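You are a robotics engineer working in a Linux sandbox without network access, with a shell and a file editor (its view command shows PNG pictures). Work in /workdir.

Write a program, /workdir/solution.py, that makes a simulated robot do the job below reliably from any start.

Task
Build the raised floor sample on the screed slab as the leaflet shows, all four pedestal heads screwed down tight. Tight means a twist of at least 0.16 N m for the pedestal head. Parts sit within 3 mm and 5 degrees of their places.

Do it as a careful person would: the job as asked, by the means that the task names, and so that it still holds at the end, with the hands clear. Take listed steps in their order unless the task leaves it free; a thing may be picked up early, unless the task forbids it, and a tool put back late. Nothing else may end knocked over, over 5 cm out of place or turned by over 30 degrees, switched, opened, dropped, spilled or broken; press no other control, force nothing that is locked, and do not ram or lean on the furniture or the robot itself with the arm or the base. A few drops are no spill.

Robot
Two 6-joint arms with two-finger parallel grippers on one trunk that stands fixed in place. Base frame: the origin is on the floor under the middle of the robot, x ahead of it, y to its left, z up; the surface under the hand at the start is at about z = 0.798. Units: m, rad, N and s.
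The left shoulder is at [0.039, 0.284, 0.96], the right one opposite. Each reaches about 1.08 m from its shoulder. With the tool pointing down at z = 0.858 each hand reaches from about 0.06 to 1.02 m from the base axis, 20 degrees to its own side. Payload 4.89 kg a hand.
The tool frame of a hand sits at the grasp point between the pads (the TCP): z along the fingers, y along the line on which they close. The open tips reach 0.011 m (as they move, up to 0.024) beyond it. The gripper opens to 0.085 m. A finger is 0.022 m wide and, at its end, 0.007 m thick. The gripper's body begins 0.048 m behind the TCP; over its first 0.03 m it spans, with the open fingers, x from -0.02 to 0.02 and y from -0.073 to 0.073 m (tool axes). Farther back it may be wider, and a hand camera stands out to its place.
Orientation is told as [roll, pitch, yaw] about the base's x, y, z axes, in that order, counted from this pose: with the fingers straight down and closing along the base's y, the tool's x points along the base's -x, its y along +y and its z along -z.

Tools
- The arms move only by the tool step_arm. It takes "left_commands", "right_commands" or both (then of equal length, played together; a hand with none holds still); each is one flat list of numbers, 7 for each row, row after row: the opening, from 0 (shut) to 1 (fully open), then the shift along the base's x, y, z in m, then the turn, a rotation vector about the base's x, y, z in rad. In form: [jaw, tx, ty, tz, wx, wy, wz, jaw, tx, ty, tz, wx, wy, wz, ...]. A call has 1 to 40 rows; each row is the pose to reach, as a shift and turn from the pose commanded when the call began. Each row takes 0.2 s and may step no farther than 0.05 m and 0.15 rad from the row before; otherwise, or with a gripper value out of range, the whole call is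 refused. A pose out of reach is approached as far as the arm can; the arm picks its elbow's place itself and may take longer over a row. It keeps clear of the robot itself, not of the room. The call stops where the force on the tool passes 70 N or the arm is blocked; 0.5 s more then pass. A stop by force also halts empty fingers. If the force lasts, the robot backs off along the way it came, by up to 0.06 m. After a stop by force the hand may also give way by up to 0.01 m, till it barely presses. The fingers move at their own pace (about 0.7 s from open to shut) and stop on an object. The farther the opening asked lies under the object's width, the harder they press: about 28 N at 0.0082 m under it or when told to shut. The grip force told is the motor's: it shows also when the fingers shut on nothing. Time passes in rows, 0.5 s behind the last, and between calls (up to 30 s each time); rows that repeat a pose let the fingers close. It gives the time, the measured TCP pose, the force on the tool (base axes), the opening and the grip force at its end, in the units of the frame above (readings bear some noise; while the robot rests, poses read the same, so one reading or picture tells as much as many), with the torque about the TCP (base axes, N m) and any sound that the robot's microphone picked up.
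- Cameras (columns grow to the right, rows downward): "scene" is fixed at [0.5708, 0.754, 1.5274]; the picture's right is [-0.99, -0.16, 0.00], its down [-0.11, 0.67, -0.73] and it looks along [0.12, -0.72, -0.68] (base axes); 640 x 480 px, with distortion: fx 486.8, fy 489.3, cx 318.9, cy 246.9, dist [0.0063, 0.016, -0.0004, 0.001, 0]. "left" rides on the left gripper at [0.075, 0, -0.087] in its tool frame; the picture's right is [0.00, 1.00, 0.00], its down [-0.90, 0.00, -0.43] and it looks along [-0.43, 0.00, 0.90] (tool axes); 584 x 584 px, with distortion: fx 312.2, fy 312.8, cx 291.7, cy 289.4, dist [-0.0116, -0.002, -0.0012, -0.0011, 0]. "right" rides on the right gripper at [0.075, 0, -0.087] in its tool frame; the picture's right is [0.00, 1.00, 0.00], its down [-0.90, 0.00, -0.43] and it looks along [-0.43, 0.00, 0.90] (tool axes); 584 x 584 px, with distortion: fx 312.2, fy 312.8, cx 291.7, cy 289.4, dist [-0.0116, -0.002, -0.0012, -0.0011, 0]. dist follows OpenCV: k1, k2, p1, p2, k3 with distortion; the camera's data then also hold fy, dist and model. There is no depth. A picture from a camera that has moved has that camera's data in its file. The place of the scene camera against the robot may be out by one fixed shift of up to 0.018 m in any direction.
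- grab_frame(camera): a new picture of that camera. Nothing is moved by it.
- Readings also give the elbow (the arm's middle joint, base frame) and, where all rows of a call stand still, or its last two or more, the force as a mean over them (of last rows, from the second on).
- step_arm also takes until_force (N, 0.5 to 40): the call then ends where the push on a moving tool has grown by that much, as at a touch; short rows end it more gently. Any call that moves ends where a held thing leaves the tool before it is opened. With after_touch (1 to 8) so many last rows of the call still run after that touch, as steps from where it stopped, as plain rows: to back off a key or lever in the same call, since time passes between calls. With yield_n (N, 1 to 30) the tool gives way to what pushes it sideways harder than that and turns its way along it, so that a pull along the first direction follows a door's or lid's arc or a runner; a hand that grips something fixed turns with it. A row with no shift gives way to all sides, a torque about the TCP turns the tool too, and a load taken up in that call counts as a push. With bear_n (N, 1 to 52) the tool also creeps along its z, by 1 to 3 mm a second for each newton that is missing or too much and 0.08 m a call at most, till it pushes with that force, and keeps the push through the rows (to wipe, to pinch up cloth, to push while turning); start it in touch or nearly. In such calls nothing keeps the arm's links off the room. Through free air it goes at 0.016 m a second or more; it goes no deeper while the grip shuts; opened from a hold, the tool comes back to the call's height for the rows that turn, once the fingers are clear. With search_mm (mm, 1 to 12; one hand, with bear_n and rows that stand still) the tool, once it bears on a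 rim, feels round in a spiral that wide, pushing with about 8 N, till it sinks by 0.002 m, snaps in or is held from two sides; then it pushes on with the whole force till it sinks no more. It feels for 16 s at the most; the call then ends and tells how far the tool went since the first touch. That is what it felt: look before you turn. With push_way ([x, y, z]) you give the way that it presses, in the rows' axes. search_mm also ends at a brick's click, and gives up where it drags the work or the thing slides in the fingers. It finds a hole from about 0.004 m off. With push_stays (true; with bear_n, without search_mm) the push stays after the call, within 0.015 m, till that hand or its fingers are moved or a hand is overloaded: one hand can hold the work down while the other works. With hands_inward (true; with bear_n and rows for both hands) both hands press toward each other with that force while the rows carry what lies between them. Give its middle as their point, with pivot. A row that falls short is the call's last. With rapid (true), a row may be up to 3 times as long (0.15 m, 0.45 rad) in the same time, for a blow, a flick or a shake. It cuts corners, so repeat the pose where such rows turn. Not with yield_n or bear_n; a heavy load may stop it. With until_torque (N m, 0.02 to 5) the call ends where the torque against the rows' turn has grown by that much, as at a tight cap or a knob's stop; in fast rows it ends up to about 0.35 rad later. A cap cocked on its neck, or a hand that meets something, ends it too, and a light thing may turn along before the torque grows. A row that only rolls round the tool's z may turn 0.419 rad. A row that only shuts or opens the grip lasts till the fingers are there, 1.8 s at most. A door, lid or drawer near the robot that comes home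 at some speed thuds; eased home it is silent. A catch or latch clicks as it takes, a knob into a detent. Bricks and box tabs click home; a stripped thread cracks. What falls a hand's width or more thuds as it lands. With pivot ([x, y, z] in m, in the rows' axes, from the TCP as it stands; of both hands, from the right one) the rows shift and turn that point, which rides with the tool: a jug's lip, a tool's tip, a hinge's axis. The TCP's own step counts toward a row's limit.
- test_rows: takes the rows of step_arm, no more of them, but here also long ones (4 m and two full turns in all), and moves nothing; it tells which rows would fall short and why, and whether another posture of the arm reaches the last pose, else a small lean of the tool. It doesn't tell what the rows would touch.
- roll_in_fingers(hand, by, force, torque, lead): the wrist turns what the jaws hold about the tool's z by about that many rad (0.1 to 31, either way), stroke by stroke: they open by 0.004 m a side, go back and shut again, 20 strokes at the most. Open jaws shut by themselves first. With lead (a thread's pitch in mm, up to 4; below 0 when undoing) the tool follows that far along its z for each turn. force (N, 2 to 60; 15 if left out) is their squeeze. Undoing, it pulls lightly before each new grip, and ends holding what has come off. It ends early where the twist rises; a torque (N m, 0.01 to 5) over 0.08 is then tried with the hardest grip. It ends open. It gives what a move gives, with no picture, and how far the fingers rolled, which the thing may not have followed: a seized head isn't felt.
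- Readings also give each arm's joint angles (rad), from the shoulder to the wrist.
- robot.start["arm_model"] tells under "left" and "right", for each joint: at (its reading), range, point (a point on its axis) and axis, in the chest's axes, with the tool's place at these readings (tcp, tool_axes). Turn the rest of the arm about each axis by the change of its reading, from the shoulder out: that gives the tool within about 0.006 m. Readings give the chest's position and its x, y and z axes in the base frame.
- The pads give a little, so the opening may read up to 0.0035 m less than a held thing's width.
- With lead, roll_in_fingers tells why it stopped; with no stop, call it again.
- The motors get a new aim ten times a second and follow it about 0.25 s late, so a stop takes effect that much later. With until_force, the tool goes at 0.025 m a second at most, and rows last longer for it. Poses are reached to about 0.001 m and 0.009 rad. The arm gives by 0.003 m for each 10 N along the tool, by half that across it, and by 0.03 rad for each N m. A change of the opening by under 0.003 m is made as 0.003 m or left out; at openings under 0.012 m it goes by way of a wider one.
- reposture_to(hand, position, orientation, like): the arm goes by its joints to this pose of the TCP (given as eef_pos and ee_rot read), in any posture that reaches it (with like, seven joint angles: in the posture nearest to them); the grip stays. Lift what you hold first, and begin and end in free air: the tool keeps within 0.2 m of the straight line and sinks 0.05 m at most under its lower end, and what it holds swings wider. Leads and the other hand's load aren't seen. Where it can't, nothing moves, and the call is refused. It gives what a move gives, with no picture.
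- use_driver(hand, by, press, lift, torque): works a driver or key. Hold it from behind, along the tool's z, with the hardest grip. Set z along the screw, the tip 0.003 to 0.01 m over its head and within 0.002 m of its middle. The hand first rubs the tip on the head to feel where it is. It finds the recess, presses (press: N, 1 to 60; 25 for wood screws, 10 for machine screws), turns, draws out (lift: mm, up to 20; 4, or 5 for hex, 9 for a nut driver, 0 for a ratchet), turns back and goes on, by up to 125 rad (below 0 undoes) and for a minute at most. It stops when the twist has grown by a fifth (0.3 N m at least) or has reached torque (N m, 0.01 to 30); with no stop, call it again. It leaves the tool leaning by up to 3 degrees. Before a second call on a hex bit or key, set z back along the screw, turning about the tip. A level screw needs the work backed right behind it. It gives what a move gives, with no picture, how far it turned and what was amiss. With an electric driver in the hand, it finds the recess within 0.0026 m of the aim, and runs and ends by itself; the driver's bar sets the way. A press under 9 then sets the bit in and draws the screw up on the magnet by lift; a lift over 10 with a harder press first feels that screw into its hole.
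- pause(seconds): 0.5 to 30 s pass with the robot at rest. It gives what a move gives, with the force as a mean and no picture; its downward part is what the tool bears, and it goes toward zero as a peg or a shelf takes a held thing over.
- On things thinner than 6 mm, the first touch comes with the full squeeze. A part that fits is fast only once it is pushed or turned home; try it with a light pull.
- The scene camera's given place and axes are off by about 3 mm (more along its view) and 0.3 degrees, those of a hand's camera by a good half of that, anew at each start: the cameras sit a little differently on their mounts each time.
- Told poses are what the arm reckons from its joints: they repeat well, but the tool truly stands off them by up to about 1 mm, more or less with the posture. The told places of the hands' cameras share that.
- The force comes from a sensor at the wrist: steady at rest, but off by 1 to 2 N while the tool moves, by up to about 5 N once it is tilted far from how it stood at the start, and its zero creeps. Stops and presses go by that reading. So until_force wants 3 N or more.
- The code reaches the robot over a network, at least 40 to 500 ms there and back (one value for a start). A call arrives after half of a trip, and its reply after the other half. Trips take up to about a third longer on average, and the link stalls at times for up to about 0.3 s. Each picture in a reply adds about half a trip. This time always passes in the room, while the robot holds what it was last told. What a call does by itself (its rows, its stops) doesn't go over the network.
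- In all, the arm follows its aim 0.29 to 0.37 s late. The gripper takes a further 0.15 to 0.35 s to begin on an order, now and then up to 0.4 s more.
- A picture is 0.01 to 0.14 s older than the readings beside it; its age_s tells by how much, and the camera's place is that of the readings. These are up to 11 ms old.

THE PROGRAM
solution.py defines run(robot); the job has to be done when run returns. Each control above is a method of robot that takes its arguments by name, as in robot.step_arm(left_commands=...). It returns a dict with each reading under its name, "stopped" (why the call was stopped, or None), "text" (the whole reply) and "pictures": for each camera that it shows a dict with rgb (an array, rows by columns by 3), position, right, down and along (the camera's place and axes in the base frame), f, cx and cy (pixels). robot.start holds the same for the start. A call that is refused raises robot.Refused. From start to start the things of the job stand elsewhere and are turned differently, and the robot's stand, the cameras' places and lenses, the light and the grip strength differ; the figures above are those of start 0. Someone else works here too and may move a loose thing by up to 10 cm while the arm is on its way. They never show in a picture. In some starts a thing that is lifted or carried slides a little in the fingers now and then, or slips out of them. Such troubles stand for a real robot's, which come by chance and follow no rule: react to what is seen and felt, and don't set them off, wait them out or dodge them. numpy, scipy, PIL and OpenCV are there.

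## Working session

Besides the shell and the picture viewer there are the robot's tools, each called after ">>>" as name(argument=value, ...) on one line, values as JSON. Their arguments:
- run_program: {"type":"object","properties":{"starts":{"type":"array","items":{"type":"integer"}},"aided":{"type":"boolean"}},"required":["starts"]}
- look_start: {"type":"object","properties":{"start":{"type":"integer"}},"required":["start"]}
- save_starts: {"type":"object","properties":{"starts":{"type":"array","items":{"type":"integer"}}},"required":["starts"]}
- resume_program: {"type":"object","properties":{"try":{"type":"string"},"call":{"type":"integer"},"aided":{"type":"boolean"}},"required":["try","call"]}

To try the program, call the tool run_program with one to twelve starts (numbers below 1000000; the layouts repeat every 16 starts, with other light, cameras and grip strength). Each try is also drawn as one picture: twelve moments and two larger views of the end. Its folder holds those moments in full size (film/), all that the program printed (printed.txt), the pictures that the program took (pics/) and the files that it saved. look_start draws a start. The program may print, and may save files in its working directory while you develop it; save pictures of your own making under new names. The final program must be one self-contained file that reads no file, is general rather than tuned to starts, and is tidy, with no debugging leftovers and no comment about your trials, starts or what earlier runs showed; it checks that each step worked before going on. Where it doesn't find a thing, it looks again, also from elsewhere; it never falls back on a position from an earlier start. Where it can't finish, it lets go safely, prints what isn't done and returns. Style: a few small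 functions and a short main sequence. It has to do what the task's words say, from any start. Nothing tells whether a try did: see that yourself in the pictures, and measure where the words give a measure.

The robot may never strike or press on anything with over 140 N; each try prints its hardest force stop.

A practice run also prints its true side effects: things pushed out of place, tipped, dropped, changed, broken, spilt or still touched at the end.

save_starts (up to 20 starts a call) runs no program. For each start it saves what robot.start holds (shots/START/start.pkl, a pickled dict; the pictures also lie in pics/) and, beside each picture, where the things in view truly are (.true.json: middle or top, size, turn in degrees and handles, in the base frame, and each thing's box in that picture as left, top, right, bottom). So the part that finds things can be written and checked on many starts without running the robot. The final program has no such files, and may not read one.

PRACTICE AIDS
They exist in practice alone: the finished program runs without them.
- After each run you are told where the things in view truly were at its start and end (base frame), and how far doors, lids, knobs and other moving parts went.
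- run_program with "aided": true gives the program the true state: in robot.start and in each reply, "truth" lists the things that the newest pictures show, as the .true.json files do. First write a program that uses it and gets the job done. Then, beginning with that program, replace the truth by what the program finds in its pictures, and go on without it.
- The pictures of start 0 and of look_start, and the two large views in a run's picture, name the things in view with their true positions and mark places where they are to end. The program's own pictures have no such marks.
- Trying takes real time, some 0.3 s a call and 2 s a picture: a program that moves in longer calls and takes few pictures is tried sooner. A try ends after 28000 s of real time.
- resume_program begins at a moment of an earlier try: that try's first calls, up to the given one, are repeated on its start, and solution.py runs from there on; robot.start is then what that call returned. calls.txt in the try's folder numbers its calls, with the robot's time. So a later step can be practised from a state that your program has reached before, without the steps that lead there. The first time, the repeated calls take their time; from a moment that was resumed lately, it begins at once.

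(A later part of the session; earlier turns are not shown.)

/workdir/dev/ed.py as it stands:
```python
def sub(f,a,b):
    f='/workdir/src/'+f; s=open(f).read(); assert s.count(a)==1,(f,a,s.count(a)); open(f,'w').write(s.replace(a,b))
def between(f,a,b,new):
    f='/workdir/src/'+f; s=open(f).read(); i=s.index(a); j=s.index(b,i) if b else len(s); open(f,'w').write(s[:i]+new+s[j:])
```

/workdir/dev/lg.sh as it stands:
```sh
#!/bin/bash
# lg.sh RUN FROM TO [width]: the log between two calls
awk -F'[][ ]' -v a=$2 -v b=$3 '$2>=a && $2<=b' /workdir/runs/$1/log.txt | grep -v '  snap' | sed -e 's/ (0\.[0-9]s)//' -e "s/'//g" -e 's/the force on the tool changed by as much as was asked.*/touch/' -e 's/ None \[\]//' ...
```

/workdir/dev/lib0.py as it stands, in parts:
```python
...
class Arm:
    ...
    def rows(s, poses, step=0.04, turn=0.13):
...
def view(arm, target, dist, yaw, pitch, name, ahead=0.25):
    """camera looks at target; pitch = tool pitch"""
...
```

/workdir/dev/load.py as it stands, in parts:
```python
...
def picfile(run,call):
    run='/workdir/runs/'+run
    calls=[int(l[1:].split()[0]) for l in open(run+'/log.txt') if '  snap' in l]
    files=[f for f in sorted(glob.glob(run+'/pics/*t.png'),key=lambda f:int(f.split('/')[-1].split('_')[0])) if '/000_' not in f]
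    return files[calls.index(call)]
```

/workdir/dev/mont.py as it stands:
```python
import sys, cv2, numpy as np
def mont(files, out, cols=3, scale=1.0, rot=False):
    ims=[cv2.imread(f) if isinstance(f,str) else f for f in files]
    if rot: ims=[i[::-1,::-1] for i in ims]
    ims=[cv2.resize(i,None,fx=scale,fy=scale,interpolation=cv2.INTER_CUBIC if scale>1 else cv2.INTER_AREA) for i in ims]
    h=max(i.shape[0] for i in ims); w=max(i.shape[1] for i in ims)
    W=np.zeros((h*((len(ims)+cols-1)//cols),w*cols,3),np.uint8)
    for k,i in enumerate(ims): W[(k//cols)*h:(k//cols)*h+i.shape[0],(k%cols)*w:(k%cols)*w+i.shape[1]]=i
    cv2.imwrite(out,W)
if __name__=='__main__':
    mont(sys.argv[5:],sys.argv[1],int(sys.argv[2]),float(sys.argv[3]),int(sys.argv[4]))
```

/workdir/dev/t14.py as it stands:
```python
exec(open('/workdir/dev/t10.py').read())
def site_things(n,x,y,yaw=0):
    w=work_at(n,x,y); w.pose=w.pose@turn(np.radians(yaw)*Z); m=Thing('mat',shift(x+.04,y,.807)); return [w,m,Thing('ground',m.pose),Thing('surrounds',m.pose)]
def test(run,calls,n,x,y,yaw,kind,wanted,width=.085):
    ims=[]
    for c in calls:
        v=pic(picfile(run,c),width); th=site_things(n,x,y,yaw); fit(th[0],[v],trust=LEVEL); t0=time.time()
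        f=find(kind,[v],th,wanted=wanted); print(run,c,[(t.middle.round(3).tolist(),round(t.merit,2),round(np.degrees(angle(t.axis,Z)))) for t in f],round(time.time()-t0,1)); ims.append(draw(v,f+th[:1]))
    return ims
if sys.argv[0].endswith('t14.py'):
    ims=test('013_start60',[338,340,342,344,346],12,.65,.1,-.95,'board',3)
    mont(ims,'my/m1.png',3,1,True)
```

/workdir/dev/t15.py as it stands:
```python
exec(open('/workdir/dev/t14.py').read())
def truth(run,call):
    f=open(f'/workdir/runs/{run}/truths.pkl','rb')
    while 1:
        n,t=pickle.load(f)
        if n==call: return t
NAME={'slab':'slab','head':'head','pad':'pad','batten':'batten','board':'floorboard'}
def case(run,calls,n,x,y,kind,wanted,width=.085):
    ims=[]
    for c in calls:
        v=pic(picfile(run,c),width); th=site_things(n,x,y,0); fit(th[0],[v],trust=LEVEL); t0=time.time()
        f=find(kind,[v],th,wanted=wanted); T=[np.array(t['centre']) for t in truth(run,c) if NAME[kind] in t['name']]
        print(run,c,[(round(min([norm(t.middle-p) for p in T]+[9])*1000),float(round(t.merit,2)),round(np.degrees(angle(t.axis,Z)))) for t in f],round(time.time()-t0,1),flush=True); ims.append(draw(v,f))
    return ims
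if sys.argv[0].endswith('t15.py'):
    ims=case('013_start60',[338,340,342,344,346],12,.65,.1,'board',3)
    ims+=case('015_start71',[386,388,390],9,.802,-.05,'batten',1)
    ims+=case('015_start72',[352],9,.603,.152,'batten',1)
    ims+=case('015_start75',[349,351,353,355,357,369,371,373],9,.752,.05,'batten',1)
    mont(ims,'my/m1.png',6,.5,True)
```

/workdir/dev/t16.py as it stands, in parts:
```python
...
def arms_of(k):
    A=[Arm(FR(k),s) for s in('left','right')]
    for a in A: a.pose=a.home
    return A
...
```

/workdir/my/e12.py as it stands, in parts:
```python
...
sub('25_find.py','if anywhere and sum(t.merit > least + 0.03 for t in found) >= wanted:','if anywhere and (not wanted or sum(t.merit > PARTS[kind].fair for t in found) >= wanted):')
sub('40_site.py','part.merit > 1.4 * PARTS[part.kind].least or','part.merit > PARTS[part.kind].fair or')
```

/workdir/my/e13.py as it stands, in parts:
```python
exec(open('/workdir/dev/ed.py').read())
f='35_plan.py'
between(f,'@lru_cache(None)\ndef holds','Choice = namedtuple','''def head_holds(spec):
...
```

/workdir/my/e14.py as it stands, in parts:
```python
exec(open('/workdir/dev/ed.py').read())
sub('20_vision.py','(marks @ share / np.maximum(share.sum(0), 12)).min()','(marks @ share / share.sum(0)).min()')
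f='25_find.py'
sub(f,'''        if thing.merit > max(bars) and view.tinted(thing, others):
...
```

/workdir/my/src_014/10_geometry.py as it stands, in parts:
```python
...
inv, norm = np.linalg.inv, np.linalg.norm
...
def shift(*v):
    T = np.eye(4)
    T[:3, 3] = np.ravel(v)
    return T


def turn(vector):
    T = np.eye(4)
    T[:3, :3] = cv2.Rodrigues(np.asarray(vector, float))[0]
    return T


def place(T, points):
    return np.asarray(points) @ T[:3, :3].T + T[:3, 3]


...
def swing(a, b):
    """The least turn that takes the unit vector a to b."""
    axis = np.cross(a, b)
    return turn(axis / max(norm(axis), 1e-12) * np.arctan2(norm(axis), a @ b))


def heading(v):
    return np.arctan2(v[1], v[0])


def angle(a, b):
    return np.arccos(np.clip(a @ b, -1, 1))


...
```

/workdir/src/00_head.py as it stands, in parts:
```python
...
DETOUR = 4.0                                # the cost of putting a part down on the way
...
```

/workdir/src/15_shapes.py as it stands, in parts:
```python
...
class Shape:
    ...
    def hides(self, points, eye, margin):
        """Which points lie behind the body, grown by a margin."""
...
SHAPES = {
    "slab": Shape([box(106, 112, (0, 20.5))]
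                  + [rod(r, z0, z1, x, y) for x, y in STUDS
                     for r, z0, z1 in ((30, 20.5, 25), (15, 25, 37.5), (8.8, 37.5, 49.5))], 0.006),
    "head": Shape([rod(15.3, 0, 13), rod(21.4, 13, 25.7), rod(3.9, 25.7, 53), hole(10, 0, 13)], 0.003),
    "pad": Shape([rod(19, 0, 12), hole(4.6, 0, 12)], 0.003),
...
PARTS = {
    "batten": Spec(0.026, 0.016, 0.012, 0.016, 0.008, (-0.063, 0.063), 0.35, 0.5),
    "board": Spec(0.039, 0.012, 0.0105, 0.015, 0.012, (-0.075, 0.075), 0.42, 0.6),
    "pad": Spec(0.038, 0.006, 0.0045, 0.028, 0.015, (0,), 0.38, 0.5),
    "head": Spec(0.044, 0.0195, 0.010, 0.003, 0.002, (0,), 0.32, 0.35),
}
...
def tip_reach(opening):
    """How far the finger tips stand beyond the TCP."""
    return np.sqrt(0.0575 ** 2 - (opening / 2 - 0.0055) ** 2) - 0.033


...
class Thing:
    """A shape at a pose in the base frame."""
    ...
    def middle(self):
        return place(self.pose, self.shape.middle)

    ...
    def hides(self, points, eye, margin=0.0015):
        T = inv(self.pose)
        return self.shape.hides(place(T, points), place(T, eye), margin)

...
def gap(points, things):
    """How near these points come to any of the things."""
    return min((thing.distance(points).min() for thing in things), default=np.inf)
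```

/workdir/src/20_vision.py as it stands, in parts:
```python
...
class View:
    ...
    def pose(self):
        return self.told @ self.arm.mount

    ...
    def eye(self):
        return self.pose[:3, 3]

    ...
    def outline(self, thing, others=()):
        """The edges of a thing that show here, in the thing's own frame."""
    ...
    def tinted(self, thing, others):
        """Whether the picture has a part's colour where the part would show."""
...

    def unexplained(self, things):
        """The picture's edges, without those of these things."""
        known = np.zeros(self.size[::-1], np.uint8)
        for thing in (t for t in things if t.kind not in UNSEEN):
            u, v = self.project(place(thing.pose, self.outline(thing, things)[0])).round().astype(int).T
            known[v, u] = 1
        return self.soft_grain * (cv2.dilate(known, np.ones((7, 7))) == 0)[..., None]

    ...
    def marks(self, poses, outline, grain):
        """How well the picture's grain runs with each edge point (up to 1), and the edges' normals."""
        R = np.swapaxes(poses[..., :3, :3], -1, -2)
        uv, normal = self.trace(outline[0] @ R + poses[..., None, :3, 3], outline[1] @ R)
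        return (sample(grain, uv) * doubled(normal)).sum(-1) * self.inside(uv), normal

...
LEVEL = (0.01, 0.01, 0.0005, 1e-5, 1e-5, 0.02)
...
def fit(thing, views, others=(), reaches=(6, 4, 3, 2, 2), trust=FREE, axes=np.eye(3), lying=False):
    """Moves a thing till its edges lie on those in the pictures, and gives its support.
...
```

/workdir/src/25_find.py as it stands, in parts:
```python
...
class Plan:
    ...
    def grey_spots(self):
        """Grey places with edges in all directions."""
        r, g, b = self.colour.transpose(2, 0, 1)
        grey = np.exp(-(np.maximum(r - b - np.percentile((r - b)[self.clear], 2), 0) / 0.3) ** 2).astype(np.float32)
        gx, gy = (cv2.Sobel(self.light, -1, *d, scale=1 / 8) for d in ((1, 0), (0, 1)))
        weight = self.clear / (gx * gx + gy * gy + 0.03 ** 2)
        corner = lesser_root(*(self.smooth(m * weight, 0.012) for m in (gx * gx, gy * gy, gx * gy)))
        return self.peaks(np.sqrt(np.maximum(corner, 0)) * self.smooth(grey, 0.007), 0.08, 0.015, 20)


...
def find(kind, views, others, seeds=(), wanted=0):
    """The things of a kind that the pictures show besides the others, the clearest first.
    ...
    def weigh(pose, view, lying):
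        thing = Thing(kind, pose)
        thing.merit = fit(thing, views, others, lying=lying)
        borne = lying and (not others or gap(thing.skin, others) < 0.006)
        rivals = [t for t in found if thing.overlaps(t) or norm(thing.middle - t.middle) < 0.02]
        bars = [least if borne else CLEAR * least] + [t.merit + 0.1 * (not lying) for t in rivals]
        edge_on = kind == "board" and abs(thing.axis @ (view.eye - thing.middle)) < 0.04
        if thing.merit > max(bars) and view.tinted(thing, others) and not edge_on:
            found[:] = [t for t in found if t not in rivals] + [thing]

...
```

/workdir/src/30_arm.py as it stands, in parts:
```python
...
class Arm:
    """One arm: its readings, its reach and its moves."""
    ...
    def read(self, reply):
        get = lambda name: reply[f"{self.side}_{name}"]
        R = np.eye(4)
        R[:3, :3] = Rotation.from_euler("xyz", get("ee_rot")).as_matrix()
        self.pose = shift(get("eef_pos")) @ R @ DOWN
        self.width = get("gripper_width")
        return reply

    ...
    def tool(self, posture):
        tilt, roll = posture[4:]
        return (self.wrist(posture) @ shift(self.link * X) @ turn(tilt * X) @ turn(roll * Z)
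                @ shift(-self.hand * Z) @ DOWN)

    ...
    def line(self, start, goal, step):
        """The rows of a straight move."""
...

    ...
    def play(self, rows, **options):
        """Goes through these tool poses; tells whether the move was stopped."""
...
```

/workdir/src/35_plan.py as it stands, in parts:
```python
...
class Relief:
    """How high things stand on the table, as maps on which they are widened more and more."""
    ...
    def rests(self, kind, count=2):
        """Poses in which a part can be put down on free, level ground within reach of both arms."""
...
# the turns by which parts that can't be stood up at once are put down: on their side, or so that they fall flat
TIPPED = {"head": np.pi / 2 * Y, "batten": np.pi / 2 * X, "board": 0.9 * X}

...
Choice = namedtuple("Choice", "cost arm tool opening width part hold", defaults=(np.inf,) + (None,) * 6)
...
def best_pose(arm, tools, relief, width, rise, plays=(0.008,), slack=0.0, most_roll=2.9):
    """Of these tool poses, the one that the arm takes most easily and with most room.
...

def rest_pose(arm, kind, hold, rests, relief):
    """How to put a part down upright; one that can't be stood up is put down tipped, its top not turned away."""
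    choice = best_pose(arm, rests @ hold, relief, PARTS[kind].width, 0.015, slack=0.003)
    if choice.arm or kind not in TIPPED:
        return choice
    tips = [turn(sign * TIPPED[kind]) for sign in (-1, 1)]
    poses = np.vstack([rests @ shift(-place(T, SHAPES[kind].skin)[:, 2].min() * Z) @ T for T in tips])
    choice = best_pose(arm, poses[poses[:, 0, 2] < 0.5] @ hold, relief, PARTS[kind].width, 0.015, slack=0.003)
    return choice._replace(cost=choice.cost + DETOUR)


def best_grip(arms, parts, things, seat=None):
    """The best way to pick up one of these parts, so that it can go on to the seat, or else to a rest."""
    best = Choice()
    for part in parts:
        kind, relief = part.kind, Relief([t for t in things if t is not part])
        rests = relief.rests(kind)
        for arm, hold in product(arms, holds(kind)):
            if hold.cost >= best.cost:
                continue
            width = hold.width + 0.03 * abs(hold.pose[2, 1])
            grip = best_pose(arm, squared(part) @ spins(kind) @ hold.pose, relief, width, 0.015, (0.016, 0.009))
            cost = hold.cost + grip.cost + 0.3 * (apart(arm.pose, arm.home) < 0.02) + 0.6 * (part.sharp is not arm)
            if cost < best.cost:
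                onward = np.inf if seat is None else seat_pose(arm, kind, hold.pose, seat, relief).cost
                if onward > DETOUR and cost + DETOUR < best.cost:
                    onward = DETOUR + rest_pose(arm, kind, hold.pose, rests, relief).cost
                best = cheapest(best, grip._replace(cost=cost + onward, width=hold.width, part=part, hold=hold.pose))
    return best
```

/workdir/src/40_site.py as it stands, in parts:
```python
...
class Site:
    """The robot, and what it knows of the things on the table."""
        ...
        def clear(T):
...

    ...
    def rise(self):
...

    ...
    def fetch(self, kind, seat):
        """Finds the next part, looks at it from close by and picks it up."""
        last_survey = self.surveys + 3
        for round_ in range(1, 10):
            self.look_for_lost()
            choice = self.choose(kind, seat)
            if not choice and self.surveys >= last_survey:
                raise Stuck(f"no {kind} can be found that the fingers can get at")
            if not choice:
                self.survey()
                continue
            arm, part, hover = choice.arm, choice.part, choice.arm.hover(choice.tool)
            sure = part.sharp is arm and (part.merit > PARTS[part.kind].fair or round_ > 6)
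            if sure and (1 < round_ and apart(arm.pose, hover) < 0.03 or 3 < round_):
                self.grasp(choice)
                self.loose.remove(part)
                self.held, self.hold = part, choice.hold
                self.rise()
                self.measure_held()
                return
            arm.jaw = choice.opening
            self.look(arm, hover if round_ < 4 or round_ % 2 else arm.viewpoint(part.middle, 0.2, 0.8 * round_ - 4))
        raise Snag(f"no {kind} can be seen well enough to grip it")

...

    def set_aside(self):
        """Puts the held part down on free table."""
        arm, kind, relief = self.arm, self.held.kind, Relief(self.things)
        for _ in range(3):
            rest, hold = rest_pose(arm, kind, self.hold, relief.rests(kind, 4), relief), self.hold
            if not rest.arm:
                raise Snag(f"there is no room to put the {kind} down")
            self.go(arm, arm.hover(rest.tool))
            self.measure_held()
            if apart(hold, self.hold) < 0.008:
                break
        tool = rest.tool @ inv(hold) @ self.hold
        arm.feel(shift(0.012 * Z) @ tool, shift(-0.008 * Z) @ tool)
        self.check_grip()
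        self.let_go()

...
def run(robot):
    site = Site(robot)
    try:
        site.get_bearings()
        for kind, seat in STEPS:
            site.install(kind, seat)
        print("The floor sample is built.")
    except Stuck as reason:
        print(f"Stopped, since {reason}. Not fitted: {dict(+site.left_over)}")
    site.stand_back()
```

View /workdir/my/m1.png

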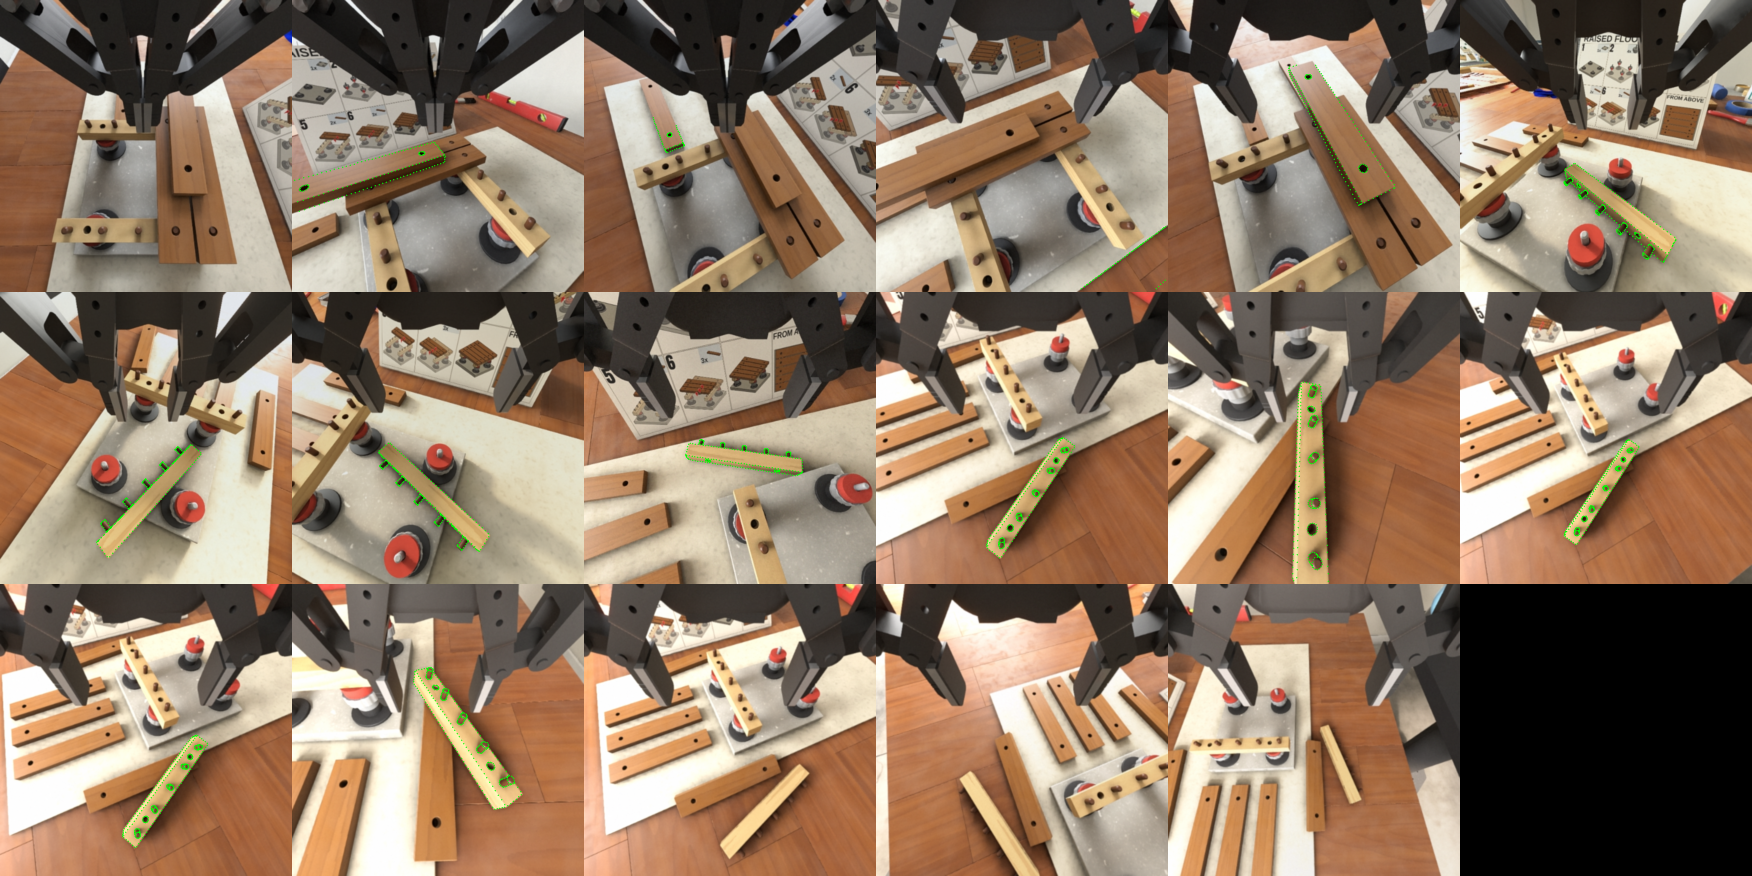

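```bash
cd /workdir; cat dev/ed.py; cat > my/q1.py <<'E'
exec(open('/workdir/dev/t15.py').read())
def info(run,c,n,x,y,kind,wanted):
    v=pic(picfile(run,c),.085); th=site_things(n,x,y,0); fit(th[0],[v],trust=LEVEL)
    T=[np.array(t['centre']) for t in truth(run,c) if NAME[kind] in t['name']]
    for t in find(kind,[v],th,wanted=wanted):
        whole=len(t.shape.outline(place(inv(t.pose),v.eye))[0]); o=v.outline(t,th); m,nm=v.marks(t.pose,o,v.grain)
        ways=np.arange(6)*np.pi/6; sh=((nm@[np.cos(ways),np.sin(ways)])**4).sum(0)
        print(run,c,round(min([norm(t.middle-p) for p in T]+[9])*1000),round(t.merit,2),'tilt',round(np.degrees(angle(t.axis,Z))),'share',round(len(v.outline(t)[0])/whole,2),round(len(o[0])/whole,2),'weak',sh.min().round(1),t.middle.round(3))
for c in (340,342,344,346): info('013_start60',c,12,.65,.1,'board',3)
E
python my/q1.py; grep -n "slab \[" runs/016_start81/log.txt | head -2; bash dev/lg.sh 016_start81 735 750 200
```

```text
def sub(f,a,b):
    f='/workdir/src/'+f; s=open(f).read(); assert s.count(a)==1,(f,a,s.count(a)); open(f,'w').write(s.replace(a,b))
def between(f,a,b,new):
    f='/workdir/src/'+f; s=open(f).read(); i=s.index(a); j=s.index(b,i) if b else len(s); open(f,'w').write(s[:i]+new+s[j:])
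013_start60 340 3 0.77 tilt 0 share 0.87 0.71 weak 15.2 [0.714 0.169 0.929]
013_start60 342 2 0.86 tilt 0 share 0.45 0.39 weak 13.4 [0.604 0.353 0.815]
013_start60 344 231 0.87 tilt 26 share 0.41 0.38 weak 0.0 [0.493 0.011 0.839]
013_start60 344 252 0.71 tilt 27 share 0.47 0.24 weak 0.0 [ 0.484 -0.     0.815]
013_start60 346 3 0.77 tilt 1 share 0.96 0.8 weak 23.9 [0.711 0.167 0.93 ]
23:[49 t90] survey slab [751.2, 49.5, 807.0] {'batten': 2, 'board': 5, 'pad': 4, 'head': 4} (37.2s)
230:[230 t812] survey slab [750.9, 49.7, 807.4] {'batten': 2, 'board': 5, 'pad': 4, 'head': 1} (30.8s)
[736 t1981] measure_work True 0.82 [750.5, 49.0, 806.5] yaw 0.32 err [-0.5, -1.0, -0.5] tilt 0/0
[737 t1986] left {until_force: 5} [709.4, 123.1, 946.6] F [-0.1, 0.4, 1.8] w 0.014
[738 t1988] left {bear_n: 15, push_way: [0, 0, -1]} [709.4, 123.1, 946.5] F [-2.2, 1.4, 14.6] w 0.014
[739 t1989] push_home done
[740 t1989] measure_work True 0.83 [750.8, 49.1, 806.3] yaw 0.28 err [-0.2, -0.9, -0.7] tilt 0/0
[740 t1989] find_seated 0.72 err [-0.2, -0.2, 3.9] tilt 3/0
[742 t1994] measure_work True 0.75 [750.6, 48.9, 806.5] yaw 0.25 err [-0.4, -1.1, -0.5] tilt 0/0
[742 t1994] find_seated 0.67 err [-0.8, -0.5, -1.5] tilt 0/0
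[742 t1994] inspect height -0.1
[742 t1994] install ======== board {head: 0, pad: 0, batten: 0, board: 1} empty next seat board 0.03 (3.5s)
[742 t1994] choose board left cost 19.0 at [969.8, 122.8, 902.3] tilt 48 lean 42 slant -0.67 open 0.061 hold [23.7, 32.7, 7.5] 
[744 t1999] look {board: 1} lost 1 sharp [board 0.63] (2.0s)
[744 t1999] choose board left cost 17.9 at [994.2, 93.7, 875.4] tilt 49 lean 43 slant -0.66 open 0.061 hold [21.0, 33.0, 7.5]  err [159.2, 43.7, -39.6] tilt 49/0
[746 t2003] look {board: 1} lost 1 sharp [board 0.78] (1.9s)
[746 t2003] choose board left cost 18.6 at [930.4, 111.2, 962.7] tilt 44 lean 75 slant -0.72 open 0.061 hold [21.0, 33.0, 7.5]  err [95.4, 61.2, 47.7] tilt 44/0
[748 t2010] look {} lost 1 sharp [] (1.9s)
[749 t2017] go left off 3.1 spare 0.033
[750 t2017] look {} lost 0 sharp [] (1.9s)
```

```bash
cd /workdir; cp -r src my/src_pre15; cat > my/e15.py <<'E'
exec(open('/workdir/dev/ed.py').read())
sub('20_vision.py','''    def unexplained(self, things):''','''    def lines_only(self, board, others):
        """Whether a board shows as no more than a few lines side by side, which could be anything."""
        across = (abs(self.outline(board, others)[1][:, 0]) < 0.7).sum()
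        return across < 8 or abs(board.axis @ (self.eye - board.middle)) < 0.04

    def unexplained(self, things):''')
sub('25_find.py','''        edge_on = kind == "board" and abs(thing.axis @ (view.eye - thing.middle)) < 0.04
        if thing.merit > max(bars) and view.tinted(thing, others) and not edge_on:
''','''        vague = kind == "board" and view.lines_only(thing, others)
        if thing.merit > max(bars) and view.tinted(thing, others) and not vague:
''')
sub('35_plan.py','''TIPPED = {"head": np.pi / 2 * Y, "batten": np.pi / 2 * X, "board": 0.9 * X}''','''TIPPED = {"head": np.pi / 2 * Y, "pad": np.pi * X, "batten": np.pi / 2 * X, "board": 0.9 * X}''')
between('35_plan.py','def rest_pose(','def best_grip(','''def rest_pose(arm, kind, hold, rests, relief):
    """How to put a part down: upright, or else tipped with its top not turned away, or else just as it hangs."""
    def lowered(T, points=SHAPES[kind].skin):
        return rests @ shift(-place(T, points)[:, 2].min() * Z) @ T

    tipped = np.vstack([lowered(turn(sign * TIPPED[kind])) for sign in (-1, 1)])
    hanging = lowered(swing(hold[:3, 2], -Z), np.vstack([SHAPES[kind].skin, place(hold, tip_reach(0) * Z)]))
    for rank, poses in enumerate((rests, tipped[tipped[:, 0, 2] < 0.5], hanging)):
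        choice = best_pose(arm, poses @ hold, relief, PARTS[kind].width, 0.015, slack=0.003)
        if choice.arm:
            return choice._replace(cost=choice.cost + DETOUR * rank ** 2)
    return Choice()


''')
sub('40_site.py','''                self.held, self.hold = part, choice.hold
                self.rise()
''','''                self.held, self.hold = part, choice.hold
                self.draw_out()
                self.rise()
''')
sub('40_site.py','''    def set_aside(self):''','''    def draw_out(self):
        """Slides a held part that lies under the work out from there, by the shortest way that is free."""
        arm, part = self.arm, self.held
        points = part.skin + 0.005 * Z
        ways = [place(turn((heading(part.pose[:3, 0]) + k * np.pi / 6) * Z), X) for k in range(12)]
        for length in np.arange(0, 0.2, 0.005):
            for way in ways:
                if not self.work.hides(points + length * way, part.middle + 10 * Z).any():
                    if length:
                        arm.play(arm.line(arm.pose, shift(length * way) @ arm.pose, 0.005), until_force=10)
                    return
            ways = [way for way in ways if gap(points + (length + 0.005) * way, [self.work]) > -0.001]

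    def set_aside(self):''')
E
python my/e15.py; bash dev/build.sh; python my/q1.py
cat > my/q2.py <<'E'
exec(open('/workdir/dev/t16.py').read())
for c in (742,744,746):
    v=pic(picfile('016_start81',c),.061); th=site_things(14,.7506,.0489,.25)
    print(c,[(t.middle.round(3),round(t.merit,2)) for t in find('board',[v],th,wanted=1)])
# the head that hung upside down
A=arms_of(78); th=site_things(2,.7,0,0); rel=Relief(th)
P=shift(0,0,0)@swing(Z,np.array([-.56,.03,.83])/norm([-.56,.03,.83])); P=shift(np.array([-2.8,.2,20.4])/1000-place(P,SHAPES['head'].middle))@P
for a in A:
    t0=time.time(); r=rest_pose(a,'head',inv(P),rel.rests('head',4),rel); print(r.cost,r.tool.round(3),time.time()-t0)
E
python my/q2.py
```

```text
1575 solution.py
013_start60 340 3 0.77 tilt 0 share 0.87 0.71 weak 15.2 [0.714 0.169 0.929]
013_start60 342 2 0.86 tilt 0 share 0.45 0.39 weak 13.4 [0.604 0.353 0.815]
013_start60 346 3 0.77 tilt 1 share 0.96 0.8 weak 23.9 [0.711 0.167 0.93 ]
742 []
744 []
746 []
16.17391848492033 [[-0.994  0.107  0.     0.472]
 [ 0.107  0.994 -0.     0.079]
 [-0.     0.    -1.     0.83 ]
 [ 0.     0.     0.     1.   ]] 0.050968170166015625
16.170874430052603 [[-0.988 -0.154  0.     0.472]
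 [-0.154  0.988  0.    -0.158]
 [-0.     0.    -1.     0.83 ]
 [ 0.     0.     0.     1.   ]] 0.04552793502807617
```

```bash
cd /workdir; grep -nE "ARRANGED|install|grasp|choose" runs/016_start81/log.txt | tail -40 | cut -c1-220; cat dev/t10.py | head -40
```

```text
713:[587 t1670] choose board left cost 0.1 at [480.1, -139.8, 805.4] tilt 0 lean 0 slant 0.00 open 0.055 hold [0.0, 0.0, 24.3]  err [-0.9, 0.2, 0.4] tilt 0/0 (0.4s)
715:[590 t1679] grasp w 0.0387 off [-0.5, -0.1, -0.2] (0.0s)
719:[596 t1693] SNAG in fetch ARRANGED board at [812.2, 22.6, 954.3]
732:[603 t1705] choose board left cost 0.7 at [811.7, 23.2, 924.2] tilt 6 lean 6 slant -0.01 open 0.055 hold [0.0, 0.0, 24.3]  err [-1.3, -0.8, -0.8] tilt 6/6 (0.1s)
735:[605 t1712] choose board left cost 0.3 at [811.9, 22.6, 924.6] tilt 6 lean 6 slant -0.02 open 0.055 hold [0.0, 0.0, 24.3]  err [-1.1, -1.4, -0.4] tilt 6/6 (0.1s)
737:[608 t1721] grasp w 0.0393 off [0.1, 0.4, 0.4] (0.0s)
753:[617 t1734] install ======== board {'head': 0, 'pad': 0, 'batten': 0, 'board': 4} empty next seat board 0.02 (9.0s)
754:[617 t1734] choose board left cost 1.1 at [636.3, 301.5, 814.4] tilt 0 lean 0 slant 0.00 open 0.055 hold [0.0, 0.0, 30.3]  (0.7s)
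757:[619 t1738] choose board left cost 0.5 at [636.7, 301.1, 814.4] tilt 0 lean 0 slant 0.00 open 0.055 hold [0.0, 0.0, 30.3]  err [-0.3, -0.9, 0.4] tilt 0/0 (0.3s)
759:[622 t1746] grasp w 0.0393 off [0.2, -0.7, -0.1] (0.0s)
775:[631 t1760] install ======== board {'head': 0, 'pad': 0, 'batten': 0, 'board': 3} empty next seat board 0.02 (2.1s)
776:[631 t1760] choose board left cost 1.1 at [774.2, 301.8, 814.4] tilt 0 lean 0 slant 0.00 open 0.055 hold [0.0, 0.0, 30.3]  (0.5s)
779:[633 t1764] choose board left cost 0.5 at [774.4, 301.2, 814.4] tilt 0 lean 0 slant -0.00 open 0.055 hold [0.0, 0.0, 30.3]  err [-0.6, -0.8, 0.4] tilt 0/0 (0.2s)
781:[636 t1772] grasp w 0.0387 off [-0.1, 0.3, 0.6] (0.0s)
785:[642 t1783] SNAG in fetch ARRANGED board at [825.8, 191.6, 961.1]
798:[649 t1797] choose board left cost 1.6 at [936.5, 370.4, 814.5] tilt 0 lean 0 slant -0.00 open 0.055 hold [0.0, 0.0, 30.3]  (0.8s)
801:[651 t1804] choose board left cost 0.6 at [935.3, 367.9, 814.4] tilt 0 lean 0 slant 0.00 open 0.055 hold [0.0, 0.0, 30.3]  err [-0.7, -1.1, 0.4] tilt 0/0 (0.2s)
803:[654 t1812] grasp w 0.0387 off [-0.2, 0.1, 0.5] (0.0s)
845:[684 t1881] choose board left cost 1.1 at [843.1, 301.6, 814.4] tilt 0 lean 0 slant 0.00 open 0.055 hold [0.0, 0.0, 30.3]  (0.7s)
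848:[686 t1886] choose board left cost 0.5 at [843.9, 301.1, 814.4] tilt 0 lean 0 slant -0.00 open 0.055 hold [0.0, 0.0, 30.3]  err [-0.1, -0.9, 0.4] tilt 0/0 (0.2s)
850:[689 t1894] grasp w 0.0387 off [0.5, 0.0, 0.2] (0.0s)
886:[714 t1941] install ======== board {'head': 0, 'pad': 0, 'batten': 0, 'board': 2} empty next seat board 0.10 (14.9s)
887:[714 t1941] choose board left cost 1.1 at [520.8, 79.7, 803.4] tilt 0 lean 0 slant -0.00 open 0.055 hold [0.0, 0.0, 30.3]  (0.3s)
890:[716 t1944] choose board left cost 0.5 at [519.7, 79.5, 805.4] tilt 0 lean 0 slant 0.00 open 0.055 hold [0.0, 0.0, 30.3]  err [-0.3, -0.5, 0.4] tilt 0/0 (0.2s)
892:[719 t1953] grasp w 0.0387 off [-0.3, 0.4, 0.2] (0.0s)
925:[742 t1994] install ======== board {'head': 0, 'pad': 0, 'batten': 0, 'board': 1} empty next seat board 0.03 (3.5s)
926:[742 t1994] choose board left cost 19.0 at [969.8, 122.8, 902.3] tilt 48 lean 42 slant -0.67 open 0.061 hold [23.7, 32.7, 7.5]  (0.4s)
929:[744 t1999] choose board left cost 17.9 at [994.2, 93.7, 875.4] tilt 49 lean 43 slant -0.66 open 0.061 hold [21.0, 33.0, 7.5]  err [159.2, 43.7, -39.6] tilt 49/0 (0.4s)
932:[746 t2003] choose board left cost 18.6 at [930.4, 111.2, 962.7] tilt 44 lean 75 slant -0.72 open 0.061 hold [21.0, 33.0, 7.5]  err [95.4, 61.2, 47.7] tilt 44/0 (0.3s)
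940:[752 t2022] choose board left cost 1.5 at [737.0, 241.9, 825.6] tilt 6 lean 6 slant 0.04 open 0.055 hold [0.0, 0.0, 30.3]  (0.3s)
943:[754 t2030] choose board left cost 0.9 at [738.4, 241.8, 825.2] tilt 6 lean 6 slant -0.02 open 0.055 hold [0.0, 0.0, 30.3]  err [-0.6, -0.2, -1.8] tilt 6/173 (0.1s)
945:[757 t2039] grasp w 0.0387 off [-0.4, -0.1, 0.6] (0.0s)
949:[763 t2051] SNAG in fetch ARRANGED board at [861.9, 219.3, 853.5]
962:[770 t2063] choose board left cost 1.6 at [861.3, 217.2, 814.4] tilt 0 lean 0 slant 0.00 open 0.055 hold [0.0, 0.0, 30.3]  (0.2s)
965:[772 t2067] choose board left cost 0.6 at [861.3, 217.1, 814.4] tilt 0 lean 0 slant -0.00 open 0.055 hold [0.0, 0.0, 30.3]  err [-0.7, -0.9, 0.4] tilt 0/180 (0.1s)
967:[775 t2075] grasp w 0.0387 off [-0.3, -0.5, 0.2] (0.0s)
991:[810 t2135] choose board right cost 1.4 at [521.1, -159.8, 805.3] tilt 0 lean 0 slant 0.01 open 0.055 hold [0.0, 0.0, 30.3]  (0.5s)
994:[812 t2140] choose board right cost 0.5 at [520.3, -159.6, 805.5] tilt 0 lean 0 slant 0.00 open 0.055 hold [0.0, 0.0, 30.3]  err [-0.7, 0.4, 0.5] tilt 0/180 (0.4s)
996:[815 t2149] grasp w 0.0387 off [0.3, 0.2, 0.8] (0.0s)
1014:[826 t2175] install ======== board {'head': 0, 'pad': 0, 'batten': 0, 'board': 0}  (22.2s)
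exec(open('/workdir/dev/load.py').read())
def work_at(n,x,y):
    w=Thing('slab',shift(x,y,.807))
    for k,seat in STEPS[:n]: w.shape=w.shape.joined(SHAPES[k],seat)
    return w
if __name__=='__main__' and sys.argv[0].endswith('t10.py'):
    v=pic(picfile('009_start33',289),.047); w=work_at(13,.752,.05); seat=STEPS[13][1]
    print(fit(w,[v],[Thing('board',w.pose@seat)],(6,4,3,2,2),LEVEL), w.pose[:3,3])
    t=Thing('board',w.pose@seat); a=draw(v,[t,w],2)
    p=find_seated('board',w.pose@seat,v,[w]); print(place(inv(w.pose@seat),p.middle),p.axis)
    b=draw(v,[p],2)
    mont([a[:900,300:1000],b[:900,300:1000]],'my/m1.png',2,1,True)
```

```bash
cd /workdir; cat > my/q3.py <<'E'
exec(open('/workdir/dev/t16.py').read())
class A:
    pose=np.eye(4)
    line=Arm.line
    def play(s,rows,**k): print('  rows',len(rows),rows[-1][:3,3].round(3),k)
s=Site.__new__(Site); s.arm=A()
for c in (754,772):
    v=pic(picfile('016_start81',c),.055); th=site_things(14,.7506,.0489,.25); s.work=th[0]
    p=find('board',[v],th,wanted=1)[0]; print(c,p.middle.round(3),p.pose[:3,0].round(2)); s.held=p
    t0=time.time(); s.draw_out(); print(time.time()-t0)
s.held=Thing('board',shift(.75,.049-.1,.8275)@turn(np.pi/2*Z)); t0=time.time(); s.draw_out(); print(time.time()-t0)
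s.held=Thing('board',shift(.75,.049,.8275)@turn(np.pi/2*Z)); t0=time.time(); s.draw_out(); print(time.time()-t0)
s.held=Thing('board',shift(.79,.049,.922)@turn(1.2*Z)); t0=time.time(); s.draw_out(); print(time.time()-t0)
E
python my/q3.py
```

```text
754 [0.737 0.242 0.827] [ 0.02 -1.    0.09]
  rows 5 [-0.    0.02  0.  ] {'until_force': 10}
0.5391125679016113
772 [0.86  0.217 0.814] [ 0.47 -0.88 -0.  ]
0.0068645477294921875
  rows 24 [-0.    -0.115  0.   ] {'until_force': 10}
1.4639642238616943
1.8095531463623047
0.006818532943725586
```

```bash
cd /workdir; python -c "
import numpy as np; print(np.__version__)
try: print(np.percentile(np.zeros(0),2))
except Exception as e: print(type(e),e)
"; awk 'length>120{print FILENAME": "FNR": "length}' src/*.py; cat dev/st.sh; cat dev/load.py
```

```text
2.3.5
<class 'IndexError'> index -1 is out of bounds for axis 0 with size 0
#!/bin/bash
# st.sh PREFIX: one line a run, and its snags
for r in /workdir/runs/$1*; do echo "$(basename $r) $(tail -1 $r/log.txt) grasps $(grep -c '\] grasp' $r/log.txt) asides $(grep -c 'set_aside done' $r/log.txt) surveys $(grep -c '\] survey' $r/log.txt) push $(grep -c push_home $r/log.txt) pin $(grep -c 'grasp w 0.00' $r/log.txt) notheld $(grep -c 'NOT AS' $r/log.txt) $(grep -o 'heard: [a-z, ]*' $r/log.txt | sort | uniq -c | tr -s ' \n' ' ')"; grep "SNAG\|Error" $r/log.txt | cut -c1-110 | head -6 | sed 's/^/     /'; done
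import sys,glob,pickle,json,time,re
sys.path.insert(0,'/workdir/dev')
from mont import mont
for f in sorted(glob.glob('/workdir/src/*.py')): exec(compile(open(f).read(),f,'exec'))
class FakeArm:
    def __init__(s,side): s.side=side; s.mount=np.eye(4)
def load(run):
    d=pickle.load(open(run+'/data.pkl','rb')); arms={s:FakeArm(s) for s in('left','right')}; vs=[]
    for x in d:
        a=arms[x['side']];a.pose=x['tool'];a.lens=inv(a.pose)@camera_pose(x['pic']);a.width=x['width'];v=View(x['pic'],a);v.tag=x['tag'];vs.append(v)
    n=int(run.split('start')[1]);tr=json.load(open(f'/workdir/shots/{n%16}/pics/000_scene.true.json'))['things']
    return vs,list(arms.values()),tr
def draw(v,things,scale=1,col=(0,255,0)):
    im=cv2.resize(np.clip(v.image,0,255).astype(np.uint8)[...,::-1],None,fx=scale,fy=scale,interpolation=cv2.INTER_CUBIC)
    for t in things:
        P=t.shape.points if t.kind=='hand' else v.outline(t,things)[0]
        if len(P):
            for p in v.project(place(t.pose,P)):
                if abs(p).max()<2000: cv2.circle(im,(int((p[0]+.5)*scale),int((p[1]+.5)*scale)),1,col if t.kind!='hand' else (255,255,0),-1)
    return im
RUNS=sorted(glob.glob('/workdir/runs/00[67]_*'),key=lambda r:int(r.split('start')[1])%16)

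LENS=np.array([[0,-.9027,-.4302,.0752],[1,0,0,0],[0,-.4302,.9027,-.0866],[0,0,0,1.]])
class PicArm:
    def __init__(s,width): s.mount=np.eye(4); s.width=width; s.lens=LENS
def pic(f,width=0.06):
    j=json.load(open(f.replace('.png','.json'))); j['rgb']=cv2.imread(f)[...,::-1].copy(); return View(j,PicArm(width))
def picfile(run,call):
    run='/workdir/runs/'+run
    calls=[int(l[1:].split()[0]) for l in open(run+'/log.txt') if '  snap' in l]
    files=[f for f in sorted(glob.glob(run+'/pics/*t.png'),key=lambda f:int(f.split('/')[-1].split('_')[0])) if '/000_' not in f]
    return files[calls.index(call)]
```

```bash
cd /workdir; cat > my/e16.py <<'E'
exec(open('/workdir/dev/ed.py').read())
sub('25_find.py','''        grey = np.exp(-(np.maximum(r - b - np.percentile((r - b)[self.clear], 2), 0) / 0.3) ** 2).astype(np.float32)
''','''        coolest = np.percentile((r - b)[self.clear], 2) if self.clear.any() else 0
        grey = np.exp(-(np.maximum(r - b - coolest, 0) / 0.3) ** 2).astype(np.float32)
''')
sub('40_site.py','''    except Stuck as reason:
        print(f"Stopped, since {reason}. Not fitted: {dict(+site.left_over)}")
''','''    except Exception as reason:
        print(f"Stopped: {reason}. Not fitted: {dict(+site.left_over)}")
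''')
E
python my/e16.py; bash dev/build.sh
```

```text
1576 solution.py
```

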